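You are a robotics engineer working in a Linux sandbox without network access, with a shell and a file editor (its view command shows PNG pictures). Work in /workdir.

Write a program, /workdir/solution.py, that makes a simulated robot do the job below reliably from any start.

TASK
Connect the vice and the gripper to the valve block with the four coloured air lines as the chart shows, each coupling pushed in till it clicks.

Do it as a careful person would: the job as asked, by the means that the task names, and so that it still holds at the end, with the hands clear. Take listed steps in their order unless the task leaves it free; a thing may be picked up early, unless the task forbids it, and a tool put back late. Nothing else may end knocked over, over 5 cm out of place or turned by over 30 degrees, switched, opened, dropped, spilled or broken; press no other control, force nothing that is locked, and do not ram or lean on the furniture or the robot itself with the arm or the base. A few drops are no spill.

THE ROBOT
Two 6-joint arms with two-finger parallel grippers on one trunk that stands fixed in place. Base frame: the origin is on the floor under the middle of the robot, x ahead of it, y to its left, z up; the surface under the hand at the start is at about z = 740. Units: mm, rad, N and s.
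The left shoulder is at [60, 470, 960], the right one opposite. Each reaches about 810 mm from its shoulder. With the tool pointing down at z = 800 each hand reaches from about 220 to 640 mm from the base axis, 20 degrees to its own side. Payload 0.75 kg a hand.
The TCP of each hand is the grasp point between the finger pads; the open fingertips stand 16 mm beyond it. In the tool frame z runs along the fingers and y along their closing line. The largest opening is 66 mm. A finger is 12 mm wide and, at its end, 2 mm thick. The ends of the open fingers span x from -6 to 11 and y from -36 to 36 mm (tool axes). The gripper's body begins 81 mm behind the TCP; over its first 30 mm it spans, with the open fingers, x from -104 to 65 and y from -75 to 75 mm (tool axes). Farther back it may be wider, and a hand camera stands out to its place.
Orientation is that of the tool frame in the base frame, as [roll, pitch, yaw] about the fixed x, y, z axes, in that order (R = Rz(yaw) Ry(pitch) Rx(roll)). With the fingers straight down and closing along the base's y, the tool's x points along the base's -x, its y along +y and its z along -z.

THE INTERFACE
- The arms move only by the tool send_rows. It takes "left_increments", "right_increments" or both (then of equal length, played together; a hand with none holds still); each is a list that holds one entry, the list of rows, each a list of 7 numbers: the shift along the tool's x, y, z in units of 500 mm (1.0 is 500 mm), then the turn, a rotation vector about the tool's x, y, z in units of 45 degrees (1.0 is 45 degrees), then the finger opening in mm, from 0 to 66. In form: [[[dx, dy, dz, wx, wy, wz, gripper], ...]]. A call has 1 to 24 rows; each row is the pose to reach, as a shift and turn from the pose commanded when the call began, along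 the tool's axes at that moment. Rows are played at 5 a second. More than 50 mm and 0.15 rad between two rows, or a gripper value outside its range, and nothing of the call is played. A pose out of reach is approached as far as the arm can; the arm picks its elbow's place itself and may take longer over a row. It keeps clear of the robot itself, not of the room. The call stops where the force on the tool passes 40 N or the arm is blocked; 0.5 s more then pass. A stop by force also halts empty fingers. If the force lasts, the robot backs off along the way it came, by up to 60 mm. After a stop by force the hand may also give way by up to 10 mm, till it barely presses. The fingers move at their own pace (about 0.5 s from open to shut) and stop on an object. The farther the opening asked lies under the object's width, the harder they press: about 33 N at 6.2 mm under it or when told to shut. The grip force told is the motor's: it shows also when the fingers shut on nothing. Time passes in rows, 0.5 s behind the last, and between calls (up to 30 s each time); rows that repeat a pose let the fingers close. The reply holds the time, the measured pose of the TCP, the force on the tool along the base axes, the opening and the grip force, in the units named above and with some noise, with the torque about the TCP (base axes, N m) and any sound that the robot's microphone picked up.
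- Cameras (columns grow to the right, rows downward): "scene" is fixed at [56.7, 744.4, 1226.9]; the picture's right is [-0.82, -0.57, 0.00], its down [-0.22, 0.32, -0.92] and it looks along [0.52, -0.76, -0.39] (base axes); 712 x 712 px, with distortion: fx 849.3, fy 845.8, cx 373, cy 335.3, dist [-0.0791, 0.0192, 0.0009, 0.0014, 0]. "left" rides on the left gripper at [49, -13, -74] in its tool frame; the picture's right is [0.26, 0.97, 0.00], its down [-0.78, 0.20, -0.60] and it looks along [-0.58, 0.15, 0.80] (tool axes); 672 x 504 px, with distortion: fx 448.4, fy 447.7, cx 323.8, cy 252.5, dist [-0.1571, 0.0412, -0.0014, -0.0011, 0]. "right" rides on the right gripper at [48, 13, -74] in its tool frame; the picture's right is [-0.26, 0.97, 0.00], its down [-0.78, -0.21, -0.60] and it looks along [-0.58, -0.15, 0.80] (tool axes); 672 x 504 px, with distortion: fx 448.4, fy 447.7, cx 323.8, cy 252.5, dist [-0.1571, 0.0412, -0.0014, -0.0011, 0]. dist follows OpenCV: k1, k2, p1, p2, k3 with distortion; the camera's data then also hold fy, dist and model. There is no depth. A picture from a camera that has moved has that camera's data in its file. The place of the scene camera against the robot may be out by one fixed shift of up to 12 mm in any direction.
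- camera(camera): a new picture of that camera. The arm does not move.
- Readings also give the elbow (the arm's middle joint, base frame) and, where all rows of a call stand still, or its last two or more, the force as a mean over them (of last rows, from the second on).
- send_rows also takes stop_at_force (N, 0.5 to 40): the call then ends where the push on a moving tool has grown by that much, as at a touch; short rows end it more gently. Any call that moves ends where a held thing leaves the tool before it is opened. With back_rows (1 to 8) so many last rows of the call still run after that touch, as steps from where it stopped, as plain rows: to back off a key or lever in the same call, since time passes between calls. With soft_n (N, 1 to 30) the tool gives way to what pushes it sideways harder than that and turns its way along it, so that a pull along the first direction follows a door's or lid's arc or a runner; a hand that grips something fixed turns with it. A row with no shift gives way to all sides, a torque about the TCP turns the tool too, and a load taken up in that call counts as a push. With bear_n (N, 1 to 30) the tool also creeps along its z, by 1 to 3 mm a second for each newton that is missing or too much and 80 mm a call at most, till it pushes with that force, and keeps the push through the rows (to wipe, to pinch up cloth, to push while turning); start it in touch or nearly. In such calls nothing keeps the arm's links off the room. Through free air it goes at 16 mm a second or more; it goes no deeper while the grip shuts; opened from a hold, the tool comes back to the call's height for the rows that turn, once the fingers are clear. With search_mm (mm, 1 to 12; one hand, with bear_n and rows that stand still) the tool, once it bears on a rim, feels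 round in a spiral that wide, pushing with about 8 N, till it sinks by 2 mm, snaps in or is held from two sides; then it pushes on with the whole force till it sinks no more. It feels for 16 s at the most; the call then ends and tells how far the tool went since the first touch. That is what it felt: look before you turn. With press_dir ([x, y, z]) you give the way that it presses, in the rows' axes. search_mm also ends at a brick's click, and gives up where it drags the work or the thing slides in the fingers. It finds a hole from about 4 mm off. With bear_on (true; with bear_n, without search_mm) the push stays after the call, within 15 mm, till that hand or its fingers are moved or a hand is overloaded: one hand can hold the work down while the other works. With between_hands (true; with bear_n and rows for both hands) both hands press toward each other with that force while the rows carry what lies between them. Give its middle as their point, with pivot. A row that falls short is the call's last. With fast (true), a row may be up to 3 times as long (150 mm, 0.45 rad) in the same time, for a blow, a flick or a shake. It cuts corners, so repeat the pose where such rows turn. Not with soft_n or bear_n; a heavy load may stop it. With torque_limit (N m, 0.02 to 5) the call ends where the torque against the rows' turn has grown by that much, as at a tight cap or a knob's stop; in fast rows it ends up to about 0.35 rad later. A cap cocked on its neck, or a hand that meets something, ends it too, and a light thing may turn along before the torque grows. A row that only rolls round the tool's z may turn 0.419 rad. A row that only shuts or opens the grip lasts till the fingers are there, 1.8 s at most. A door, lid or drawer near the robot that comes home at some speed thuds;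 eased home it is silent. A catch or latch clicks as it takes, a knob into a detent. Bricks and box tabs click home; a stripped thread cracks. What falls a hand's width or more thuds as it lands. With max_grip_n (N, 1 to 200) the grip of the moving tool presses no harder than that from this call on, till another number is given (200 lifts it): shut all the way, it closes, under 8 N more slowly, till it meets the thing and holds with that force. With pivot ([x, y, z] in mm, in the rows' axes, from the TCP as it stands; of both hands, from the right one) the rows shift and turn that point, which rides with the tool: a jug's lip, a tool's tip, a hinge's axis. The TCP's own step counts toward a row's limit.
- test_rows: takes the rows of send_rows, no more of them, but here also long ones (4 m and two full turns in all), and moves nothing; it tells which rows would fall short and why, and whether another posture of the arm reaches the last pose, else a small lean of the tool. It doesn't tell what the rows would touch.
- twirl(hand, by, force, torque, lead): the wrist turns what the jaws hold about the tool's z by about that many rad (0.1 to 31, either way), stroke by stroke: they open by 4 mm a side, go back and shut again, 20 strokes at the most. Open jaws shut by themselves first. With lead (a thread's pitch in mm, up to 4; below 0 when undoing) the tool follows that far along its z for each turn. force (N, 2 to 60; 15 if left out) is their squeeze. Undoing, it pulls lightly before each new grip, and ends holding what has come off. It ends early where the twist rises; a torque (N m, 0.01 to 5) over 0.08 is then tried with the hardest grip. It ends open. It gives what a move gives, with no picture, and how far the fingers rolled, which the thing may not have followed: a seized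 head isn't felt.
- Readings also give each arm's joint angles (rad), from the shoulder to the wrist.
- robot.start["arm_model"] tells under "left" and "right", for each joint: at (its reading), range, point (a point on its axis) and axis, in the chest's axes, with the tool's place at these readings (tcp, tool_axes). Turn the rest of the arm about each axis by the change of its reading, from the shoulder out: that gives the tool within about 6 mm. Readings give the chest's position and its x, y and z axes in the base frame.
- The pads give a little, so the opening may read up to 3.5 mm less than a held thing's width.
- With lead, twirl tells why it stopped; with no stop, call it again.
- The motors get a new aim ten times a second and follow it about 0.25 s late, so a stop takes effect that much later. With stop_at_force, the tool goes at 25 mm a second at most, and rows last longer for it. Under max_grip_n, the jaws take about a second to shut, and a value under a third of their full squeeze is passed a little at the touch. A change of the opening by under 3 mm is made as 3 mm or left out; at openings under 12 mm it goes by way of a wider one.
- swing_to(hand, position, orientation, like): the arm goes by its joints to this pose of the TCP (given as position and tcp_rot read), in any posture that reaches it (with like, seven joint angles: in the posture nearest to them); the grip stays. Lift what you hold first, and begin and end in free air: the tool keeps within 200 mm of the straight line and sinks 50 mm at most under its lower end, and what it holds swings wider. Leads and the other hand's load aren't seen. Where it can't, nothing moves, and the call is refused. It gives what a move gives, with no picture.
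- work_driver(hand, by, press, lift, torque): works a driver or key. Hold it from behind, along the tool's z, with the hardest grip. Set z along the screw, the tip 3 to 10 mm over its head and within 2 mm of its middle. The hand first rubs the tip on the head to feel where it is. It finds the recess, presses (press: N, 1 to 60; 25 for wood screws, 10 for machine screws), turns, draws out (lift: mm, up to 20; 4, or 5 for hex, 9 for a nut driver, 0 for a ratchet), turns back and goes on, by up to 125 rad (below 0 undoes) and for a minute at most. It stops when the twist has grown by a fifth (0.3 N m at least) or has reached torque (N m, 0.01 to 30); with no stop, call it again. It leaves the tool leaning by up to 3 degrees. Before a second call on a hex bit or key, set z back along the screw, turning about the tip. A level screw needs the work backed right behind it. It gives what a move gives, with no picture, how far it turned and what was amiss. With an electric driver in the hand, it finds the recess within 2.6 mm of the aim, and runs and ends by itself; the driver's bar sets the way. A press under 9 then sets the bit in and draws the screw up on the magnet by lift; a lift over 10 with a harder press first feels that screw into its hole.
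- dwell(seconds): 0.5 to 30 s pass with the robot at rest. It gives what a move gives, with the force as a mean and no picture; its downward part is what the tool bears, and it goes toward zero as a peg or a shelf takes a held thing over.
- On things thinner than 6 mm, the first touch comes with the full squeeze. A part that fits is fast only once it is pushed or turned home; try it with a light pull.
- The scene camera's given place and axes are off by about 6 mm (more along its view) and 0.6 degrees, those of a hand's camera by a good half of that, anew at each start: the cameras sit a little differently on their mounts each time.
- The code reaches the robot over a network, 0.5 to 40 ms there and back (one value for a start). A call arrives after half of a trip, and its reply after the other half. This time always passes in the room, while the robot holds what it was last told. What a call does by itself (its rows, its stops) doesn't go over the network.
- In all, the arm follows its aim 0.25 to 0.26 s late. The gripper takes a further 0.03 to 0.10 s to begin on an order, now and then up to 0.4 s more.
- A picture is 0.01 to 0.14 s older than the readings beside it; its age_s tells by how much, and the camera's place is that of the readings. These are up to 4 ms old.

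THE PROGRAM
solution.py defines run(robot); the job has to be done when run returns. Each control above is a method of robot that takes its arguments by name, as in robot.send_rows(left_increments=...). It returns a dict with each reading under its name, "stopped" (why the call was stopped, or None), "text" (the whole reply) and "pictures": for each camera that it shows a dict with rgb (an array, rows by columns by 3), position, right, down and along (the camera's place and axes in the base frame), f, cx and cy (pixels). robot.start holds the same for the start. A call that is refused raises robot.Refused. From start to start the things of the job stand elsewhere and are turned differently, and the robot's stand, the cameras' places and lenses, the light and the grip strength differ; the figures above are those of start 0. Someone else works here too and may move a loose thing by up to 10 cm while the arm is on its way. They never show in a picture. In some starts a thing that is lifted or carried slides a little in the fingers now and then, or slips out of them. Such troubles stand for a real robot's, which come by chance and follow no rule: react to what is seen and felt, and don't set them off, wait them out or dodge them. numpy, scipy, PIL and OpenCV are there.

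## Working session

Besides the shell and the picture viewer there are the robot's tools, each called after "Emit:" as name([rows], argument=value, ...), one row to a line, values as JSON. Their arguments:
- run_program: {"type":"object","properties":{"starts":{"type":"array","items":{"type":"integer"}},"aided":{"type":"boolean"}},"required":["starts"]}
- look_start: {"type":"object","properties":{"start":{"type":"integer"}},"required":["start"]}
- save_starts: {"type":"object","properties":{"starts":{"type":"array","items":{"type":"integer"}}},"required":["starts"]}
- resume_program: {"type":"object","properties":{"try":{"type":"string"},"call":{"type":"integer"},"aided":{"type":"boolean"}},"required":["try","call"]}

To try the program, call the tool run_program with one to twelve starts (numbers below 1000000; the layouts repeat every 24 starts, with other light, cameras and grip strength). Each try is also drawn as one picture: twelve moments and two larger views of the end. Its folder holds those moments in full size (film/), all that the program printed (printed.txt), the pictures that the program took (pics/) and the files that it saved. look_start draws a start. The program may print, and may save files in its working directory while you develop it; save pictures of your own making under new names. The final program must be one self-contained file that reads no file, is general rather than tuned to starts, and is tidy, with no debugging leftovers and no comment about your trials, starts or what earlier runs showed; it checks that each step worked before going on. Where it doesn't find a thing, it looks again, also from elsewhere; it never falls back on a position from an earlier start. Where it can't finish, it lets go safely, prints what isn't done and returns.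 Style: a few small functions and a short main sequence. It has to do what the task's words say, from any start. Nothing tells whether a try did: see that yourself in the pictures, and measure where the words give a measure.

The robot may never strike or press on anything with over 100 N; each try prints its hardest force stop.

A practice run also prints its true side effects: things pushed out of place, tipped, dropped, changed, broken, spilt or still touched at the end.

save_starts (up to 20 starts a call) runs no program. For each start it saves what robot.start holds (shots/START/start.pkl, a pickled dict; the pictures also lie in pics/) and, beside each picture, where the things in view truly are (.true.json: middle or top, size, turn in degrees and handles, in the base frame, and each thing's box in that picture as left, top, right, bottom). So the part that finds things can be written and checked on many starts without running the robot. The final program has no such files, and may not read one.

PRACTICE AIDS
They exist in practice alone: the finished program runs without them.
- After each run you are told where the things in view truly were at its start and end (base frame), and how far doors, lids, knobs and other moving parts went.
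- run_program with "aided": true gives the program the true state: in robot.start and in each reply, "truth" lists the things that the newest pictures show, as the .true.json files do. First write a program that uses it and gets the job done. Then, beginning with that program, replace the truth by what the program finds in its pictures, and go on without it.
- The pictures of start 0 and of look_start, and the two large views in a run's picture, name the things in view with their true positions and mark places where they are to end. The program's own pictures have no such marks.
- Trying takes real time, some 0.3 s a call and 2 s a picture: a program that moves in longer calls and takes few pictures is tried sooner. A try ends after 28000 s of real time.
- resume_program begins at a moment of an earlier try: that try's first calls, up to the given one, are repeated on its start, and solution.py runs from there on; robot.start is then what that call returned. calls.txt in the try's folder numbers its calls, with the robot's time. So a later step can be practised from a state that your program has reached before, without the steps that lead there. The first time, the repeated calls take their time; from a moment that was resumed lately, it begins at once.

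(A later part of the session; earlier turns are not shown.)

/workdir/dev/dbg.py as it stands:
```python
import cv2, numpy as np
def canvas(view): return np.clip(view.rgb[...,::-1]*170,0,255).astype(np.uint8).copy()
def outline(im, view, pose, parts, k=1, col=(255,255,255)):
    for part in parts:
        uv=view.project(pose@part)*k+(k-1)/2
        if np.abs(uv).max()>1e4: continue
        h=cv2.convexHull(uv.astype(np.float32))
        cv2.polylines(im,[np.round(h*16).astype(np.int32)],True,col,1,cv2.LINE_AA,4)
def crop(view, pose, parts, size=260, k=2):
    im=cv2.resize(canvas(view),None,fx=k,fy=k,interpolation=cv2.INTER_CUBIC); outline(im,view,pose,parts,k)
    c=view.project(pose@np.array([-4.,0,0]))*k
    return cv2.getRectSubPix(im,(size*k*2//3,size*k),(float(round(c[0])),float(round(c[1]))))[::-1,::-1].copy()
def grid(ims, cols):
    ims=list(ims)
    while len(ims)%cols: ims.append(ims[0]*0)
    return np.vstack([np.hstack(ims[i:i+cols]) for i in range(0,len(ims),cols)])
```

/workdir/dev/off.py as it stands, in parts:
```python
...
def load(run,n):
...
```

```bash
cd /workdir && sed -n 133p runs/033_start46/log.txt | cut -c330-900; echo; sed -n 135p runs/033_start46/log.txt | cut -c330-900; echo; grep -h "^    mv" runs/031*/log.txt | grep -c "force on the tool"; python3 dev/an.py '031_start68' '031_start29' | cut -c1-220
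```

```text
 276.9, 1172.0]\nleft hand out of reach, approached as far as the arm can: row 6 (row 6: joint 5 at its end (1 is at the shoulder); short by 9.0 mm and 0.017 rad)\nright_position: [295.6, -379.0, 1007.2]\nright_tcp_rot: [-3.103, 0.016, -2.393]\nright_force: [2.2, 0.1, 0.8]\nright_ft_torque: [-0.04, 0.0, 0.04]\nright_width: 65.9\nright_grasp_force: 0.0\nright_joint angles: [0.393, -0.353, 0.0, 2.11, -0.031, 1.358, -0.351]\nright_elbow: [15.9, -488.0, 1262.1]\nleft joints allow a turn about the tool's z of: [4.363, -1.571]\nchest position: [0.1, 0.1, 959.9]\nchest ax

, 384.0, 1214.9]\nleft hand out of reach, approached as far as the arm can: row 17 (row 17: joint 6 at its end (1 is at the shoulder); short by 7.0 mm and 0.017 rad)\nright_position: [295.5, -378.9, 1007.3]\nright_tcp_rot: [-3.103, 0.016, -2.393]\nright_force: [1.2, 0.6, -0.3]\nright_ft_torque: [0.0, -0.02, 0.01]\nright_width: 65.9\nright_grasp_force: 0.1\nright_joint angles: [0.393, -0.354, 0.0, 2.11, -0.031, 1.358, -0.351]\nright_elbow: [15.0, -488.0, 1261.8]\nleft joints allow a turn about the tool's z of: [5.934, 0.0]\nchest position: [0.1, -0.0, 959.9]\nchest 

25
===== 031_start68
@35 p15 ygbr H(0.0,r) w5 H(0.12,l) w4 H(0.0,l) w5
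@111 p31 r yellow 316,-89,98>vO/None c0.0 w15 put0.61
@127 p34 l yellow 438,100,2>C/-24 c0.0 w15 f... *. OK
@161 p41 l yellow 518,-37,10>vO/0
@170 p43 r yellow 443,-39,178>vO/None
@178 p45 H(0.6,l) w5
@199 p49 l yellow 280,180,176>vO/0 c0.0 w15 f... R6 R5 FAIL [F] put0.21 [F]
@243 p55 H(0.09,l) w1
@283 p67 H(0.12,l) w5
@324 p79 l yellow 392,126,-110>vO/0
@338 p84 l yellow 393,126,-110>vO/0
@352 p89 H(0.18,l) w1
@370 p93 l yellow 394,130,-114>vO/0
@384 p98 l yellow 394,130,-112>vO/0
@406 p106 H(0.74,l) w1
@424 p110 l yellow 394,132,-114>vO/0
@450 p119 l yellow 394,132,-114>vO/0
@475 p128 l green 347,289,-102>gO/None c0.27 w13 put0.82
@491 p131 l green 400,100,48>A/0 c0.0 w15 f. *. OK
@520 p137 r green 461,-55,-60>gO/0 c1.0! w15 put0.25
@537 p139 r green 496,-103,-40>gO/0 c0.0 w13 [slip]
@552 p142 r green 491,-80,-40>gO/0 c0.0 w13 f *. OK
@580 p148 l blue 448,307,-90>D/None c0.0 w15 put0.79
@596 p151 l blue 463,249,20>vC/0 c0.0 w15 f. *. OK
@625 p157 r blue 413,19,-50>D/0 c0.75 w15 f. *. OK
@654 p163 r red 429,-297,90>B/None c0.0 w15 f... *. OK
@685 p169 r red 494,-232,-40>gC/0 c0.22 w15 [slip]
@701 p172 r red 485,-230,-48>gC/0 c0.08 w15 f. *. OK
@731 p178 kC w15.... kA w15.... kB w13.... kC w13.... kD w13.... kO w13.... kC w15....
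@824 p178 l yellow 396,134,-116>vO/0
@836 p182 l yellow 391,126,-116>vO/0
@850 p187 H(0.39,l) w1
@869 p191 l yellow 444,166,2>vO/0
@885 p196 l yellow 391,124,-112>vO/0
@901 p202 H(0.7,l) w1
@920 p206 l yellow 445,168,2>vO/0
@936 p211 l yellow 390,124,-112>vO/0 c0.81
@961 p220 H(0.85,l) w2 [F]
@982 p224 H(0.75,l) w4
@1024 p236 H(1.12,l) w1
@1063 p248 H(1.26,l) w0
@1103 p260 H(1.4,l) w0
@1143 p272 H(1.41,l) w1
@1183 p284 H(1.65,l) w1
@1221 p296 H(1.78,l) w0
@1261 p308 kC w15.... kA w13.... kB w13.... kC w13.... kD w13.... kO w13.... kC w15....
@1353 p308 H(0.12,l) w0
@1393 p320 H(0.32,l) w0
@1433 p332 H(0.8,l) w3 [F]
@1474 p344 H(0.99,l) w1
@1513 p356 H(1.04,l) w0
@1551 p368 H(1.0,l) w0
@1590 p380 H(1.27,l) w1
@1630 p392 H(1.54,l) w1
@1669 p404 H(1.7,l) w0
@1707 p416 H(1.84,l) w0
@1745 p428 H(1.86,l) w0
@1785 p440 H(1.98,l) w1
@1826 p452 H(2.01,l) w2 [F]
@1867 p464 H(1.78,l) w1
@1907 p476 H(2.42,r) w1
@1947 p488 H(2.36,l) w0
@1987 p500 kC w15.... kA w13.... kB w13.... kC w13.... kD w13.... kO w13.... kC w13....
===== 031_start29
@35 p15 ygbr H(0.12,l) w5 H(0.07,r) w5 H(0.31,l) w5
@110 p31 r yellow 386,-177,98>vO/None c0.0 w15 put0.7
@126 p34 r yellow 523,-39,10>C/12 c0.22 w15 f. *. OK
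@158 p41 l yellow 440,90,42>vO/0 c0.0 w15 f. *. OK
@190 p48 l green 290,294,-98>gO/None c0.0 w15 put0.85
@207 p51 l green 429,188,32>A/0 c0.0 w15 [F] f [F].. [F]... [F]... R4 R4 FAIL put0.26
@263 p60 l green 422,39,12>A/0 c1.63! w7 put0.42
@284 p63 l green 378,80,22>A/0 c0.01 w15 f *. OK
@315 p70 r green 447,-90,-40>gO/0 c0.0 w15 f. *. OK
@347 p77 l blue 453,295,-98>D/None c0.0 w15 put0.75
@363 p80 r blue 440,-90,-28>D/0 c0.0 w15 f. *. OK
@395 p87 l blue 462,164,40>vC/0 c0.0 w15 [slip]
@413 p91 l blue 470,153,44>vC/0 c0.0 w15 f *. OK
@441 p97 r red 512,-265,-30>gC/0 c0.0 w15 f. *. OK
@473 p104 l red 422,52,54>B/-12 c2.28! w5 put1.07
@492 p107 l red 453,22,40>B/-12 c0.2 w15 [F] FAIL [F] put1.24
@512 p111 l red 438,52,60>B/-12 c1.17! w10 put1.44
@528 p113 l red 415,126,50>B/-12 c0.0 w14 f f....... *. OK
@584 p126 kO w4 kC [pop] w14.... kA w17.... kB w17.... kC w15.... kD w0 kO w15.... kC w15....
@679 p126 l yellow 529,170,34>vO/0 c2.28! w4 put0.18 [F]
@700 p130 l yellow 526,170,34>vO/0
@716 p135 l yellow 526,170,34>vO/0 c2.89! w1
@737 p140 H(0.01,l) w5 [F]
@759 p144 r yellow 495,-64,130>vO/None c0.9 w14 put0.6
@776 p147 l yellow 377,137,70>vO/0 c0.0 w13 f. *. OK
@808 p154 r blue 512,-128,-16>D/0 c0.0 w15 f. *. OK
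@840 p161 kO w13.... kC w14.... kA w13.... kB w14.... kC w0 kD w15.... kO w15.... kC w14....
@941 p161 l yellow 530,177,20>C/None
@954 p165 l yellow 528,180,26>C/None c5.03! w5 [F]
@968 p167 H(0.42,l) w2
@989 p171 l yellow 453,305,76>C/None c0.0 w15 put1.34
@1006 p174 [F] [F] [F] [F] [pop] [B] [thud] H(0.13,l) w5
@1048 p186 l yellow 317,260,-56>C/None
@1065 p192 l yellow 316,258,-56>C/None
@1081 p198 H(0.01,l) w5
@1101 p202 l yellow 317,225,140>C/None c1.0! w15 put1.47
@1117 p204
```

```bash
cd /workdir && python3 - <<'E'
import json,glob
f=sorted(glob.glob('shots/0/pics/*true.json'))
for x in f:
    d=json.load(open(x))
    print(x)
    for t in (d if isinstance(d,list) else d.get('things',d)):
        print('  ',str(t)[:200])
    break
E
cat dev/maps.py; cat dev/off.py; python3 dev/maps.py '031_*' 
```

```text
shots/0/pics/000_left.true.json
   {'name': 'blue air line', 'centre': [469.0, 235.0, 744.0], 'corners': [[422.0, 122.0, 747.0], [469.0, 113.0, 747.0], [513.0, 328.0, 743.0], [472.0, 339.0, 743.0]], 'top_z': 747.0, 'box': [231, 98, 433
   {'name': 'blue coupling', 'centre': [417.0, 100.0, 747.0], 'size': [15.0, 17.0, 50.0], 'yaw': 53.0, 'tilt': 90, 'foot_top_z': [740.0, 755.0], 'box': [199, 74, 251, 105]}
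   {'name': 'blue coupling', 'centre': [465.0, 90.0, 747.0], 'size': [15.0, 17.0, 50.0], 'yaw': 92.0, 'tilt': 90, 'foot_top_z': [740.0, 755.0], 'box': [196, 119, 234, 145]}
   {'name': 'yellow air line', 'centre': [363.0, -189.0, 744.0], 'corners': [[315.0, -84.0, 747.0], [380.0, -293.0, 743.0], [409.0, -288.0, 743.0], [359.0, -62.0, 747.0]], 'top_z': 747.0, 'box': [-18, -2
   {'name': 'yellow coupling', 'centre': [312.0, -61.0, 747.0], 'size': [15.0, 17.0, 50.0], 'yaw': 19.0, 'tilt': 90, 'foot_top_z': [740.0, 755.0]}
   {'name': 'yellow coupling', 'centre': [356.0, -39.0, 747.0], 'size': [15.0, 17.0, 50.0], 'yaw': 98.0, 'tilt': 90, 'foot_top_z': [740.0, 755.0], 'box': [51, -26, 114, 2]}
   {'name': 'red air line', 'centre': [424.0, -206.0, 746.0], 'corners': [[371.0, -289.0, 749.0], [401.0, -307.0, 745.0], [481.0, -101.0, 747.0], [457.0, -92.0, 747.0]], 'top_z': 750.0, 'box': [-39, 30, 
   {'name': 'red coupling', 'centre': [467.0, -72.0, 747.0], 'size': [15.0, 17.0, 50.0], 'yaw': 161.0, 'tilt': 90, 'foot_top_z': [740.0, 755.0], 'box': [23, 76, 75, 118]}
   {'name': 'red coupling', 'centre': [489.0, -79.0, 747.0], 'size': [15.0, 17.0, 50.0], 'yaw': 154.0, 'tilt': 90, 'foot_top_z': [740.0, 755.0], 'box': [17, 98, 69, 134]}
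   {'name': 'green air line', 'centre': [409.0, 307.0, 744.0], 'corners': [[335.0, 211.0, 747.0], [378.0, 189.0, 747.0], [470.0, 385.0, 743.0], [434.0, 404.0, 743.0]], 'top_z': 747.0, 'box': [327, 35, 49
   {'name': 'green coupling', 'centre': [325.0, 190.0, 747.0], 'size': [15.0, 17.0, 50.0], 'yaw': 82.0, 'tilt': 90, 'foot_top_z': [740.0, 755.0], 'box': [322, -5, 368, 41]}
   {'name': 'green coupling', 'centre': [368.0, 169.0, 747.0], 'size': [15.0, 17.0, 50.0], 'yaw': 51.0, 'tilt': 90, 'foot_top_z': [740.0, 755.0], 'box': [286, 37, 331, 80]}
import cv2,glob,sys,re
sys.path.insert(0,'/workdir/dev'); import dbg
ims=[]
for d in sorted(glob.glob('/workdir/runs/'+sys.argv[1])):
    ns=[int(m.group(1)) for l in open(d+'/log.txt') for m in [re.match(r'  pic (\d+) map|^(order)',l)] if m and m.group(1)]
    k=int(sys.argv[2]) if len(sys.argv)>2 else len(ns)
    for n in ns[:k][-4:]:
        im=cv2.resize(cv2.imread(f'{d}/dbg/{n:03d}.jpg'),(330,245),interpolation=cv2.INTER_AREA); cv2.putText(im,d.split('start')[1],(270,30),0,0.7,(0,0,255),2); ims.append(im)
cv2.imwrite('/workdir/v/a.png',dbg.grid(ims,4))
import sys,pickle,json,numpy as np,cv2
sys.path.insert(0,'/workdir/dev')
G={}
src=''.join(open(f'/workdir/dev/{p}.py').read() for p in ('p1_vision','p2_arm','p3_survey','p4_job'))+'\ndef trace(*a): pass\n'
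exec(src,G); globals().update(G)
import dbg
from PIL import Image
np.set_printoptions(suppress=True,precision=2,linewidth=200)
def load(run,n):
    import glob
    d=pickle.load(open(f'/workdir/runs/{run}/dbg/{n:03d}.pkl','rb'))
    cams=[int(l.split()[0]) for l in open(f'/workdir/runs/{run}/calls.txt') if 'camera' in l]
    fs=sorted([f for f in glob.glob(f"/workdir/runs/{run}/pics/*.png") if '/000_' not in f],key=lambda f:int(f.split('/')[-1].split('_')[0]))
    k=max(i for i,c in enumerate(cams) if c<=d['call'])
    fs=[min(fs[max(0,k-3):k+1],key=lambda f:np.linalg.norm(json.load(open(f[:-4]+'.json'))['position']-d['cam'][0]))] if d['name']=='map' else fs[k:]
    pic=json.load(open(fs[0][:-4]+'.json')); pic['rgb']=np.array(Image.open(fs[0]).convert('RGB'))
    v=View(pic); v.camera=Pose(*d['cam'])
    return v,[Pose(*c) for c in d['couplings']]
def show(p): return f"{p.pos.round(1)} {Rotation.from_matrix(p.rot).as_euler('ZYX',degrees=True).round(1)}"
```

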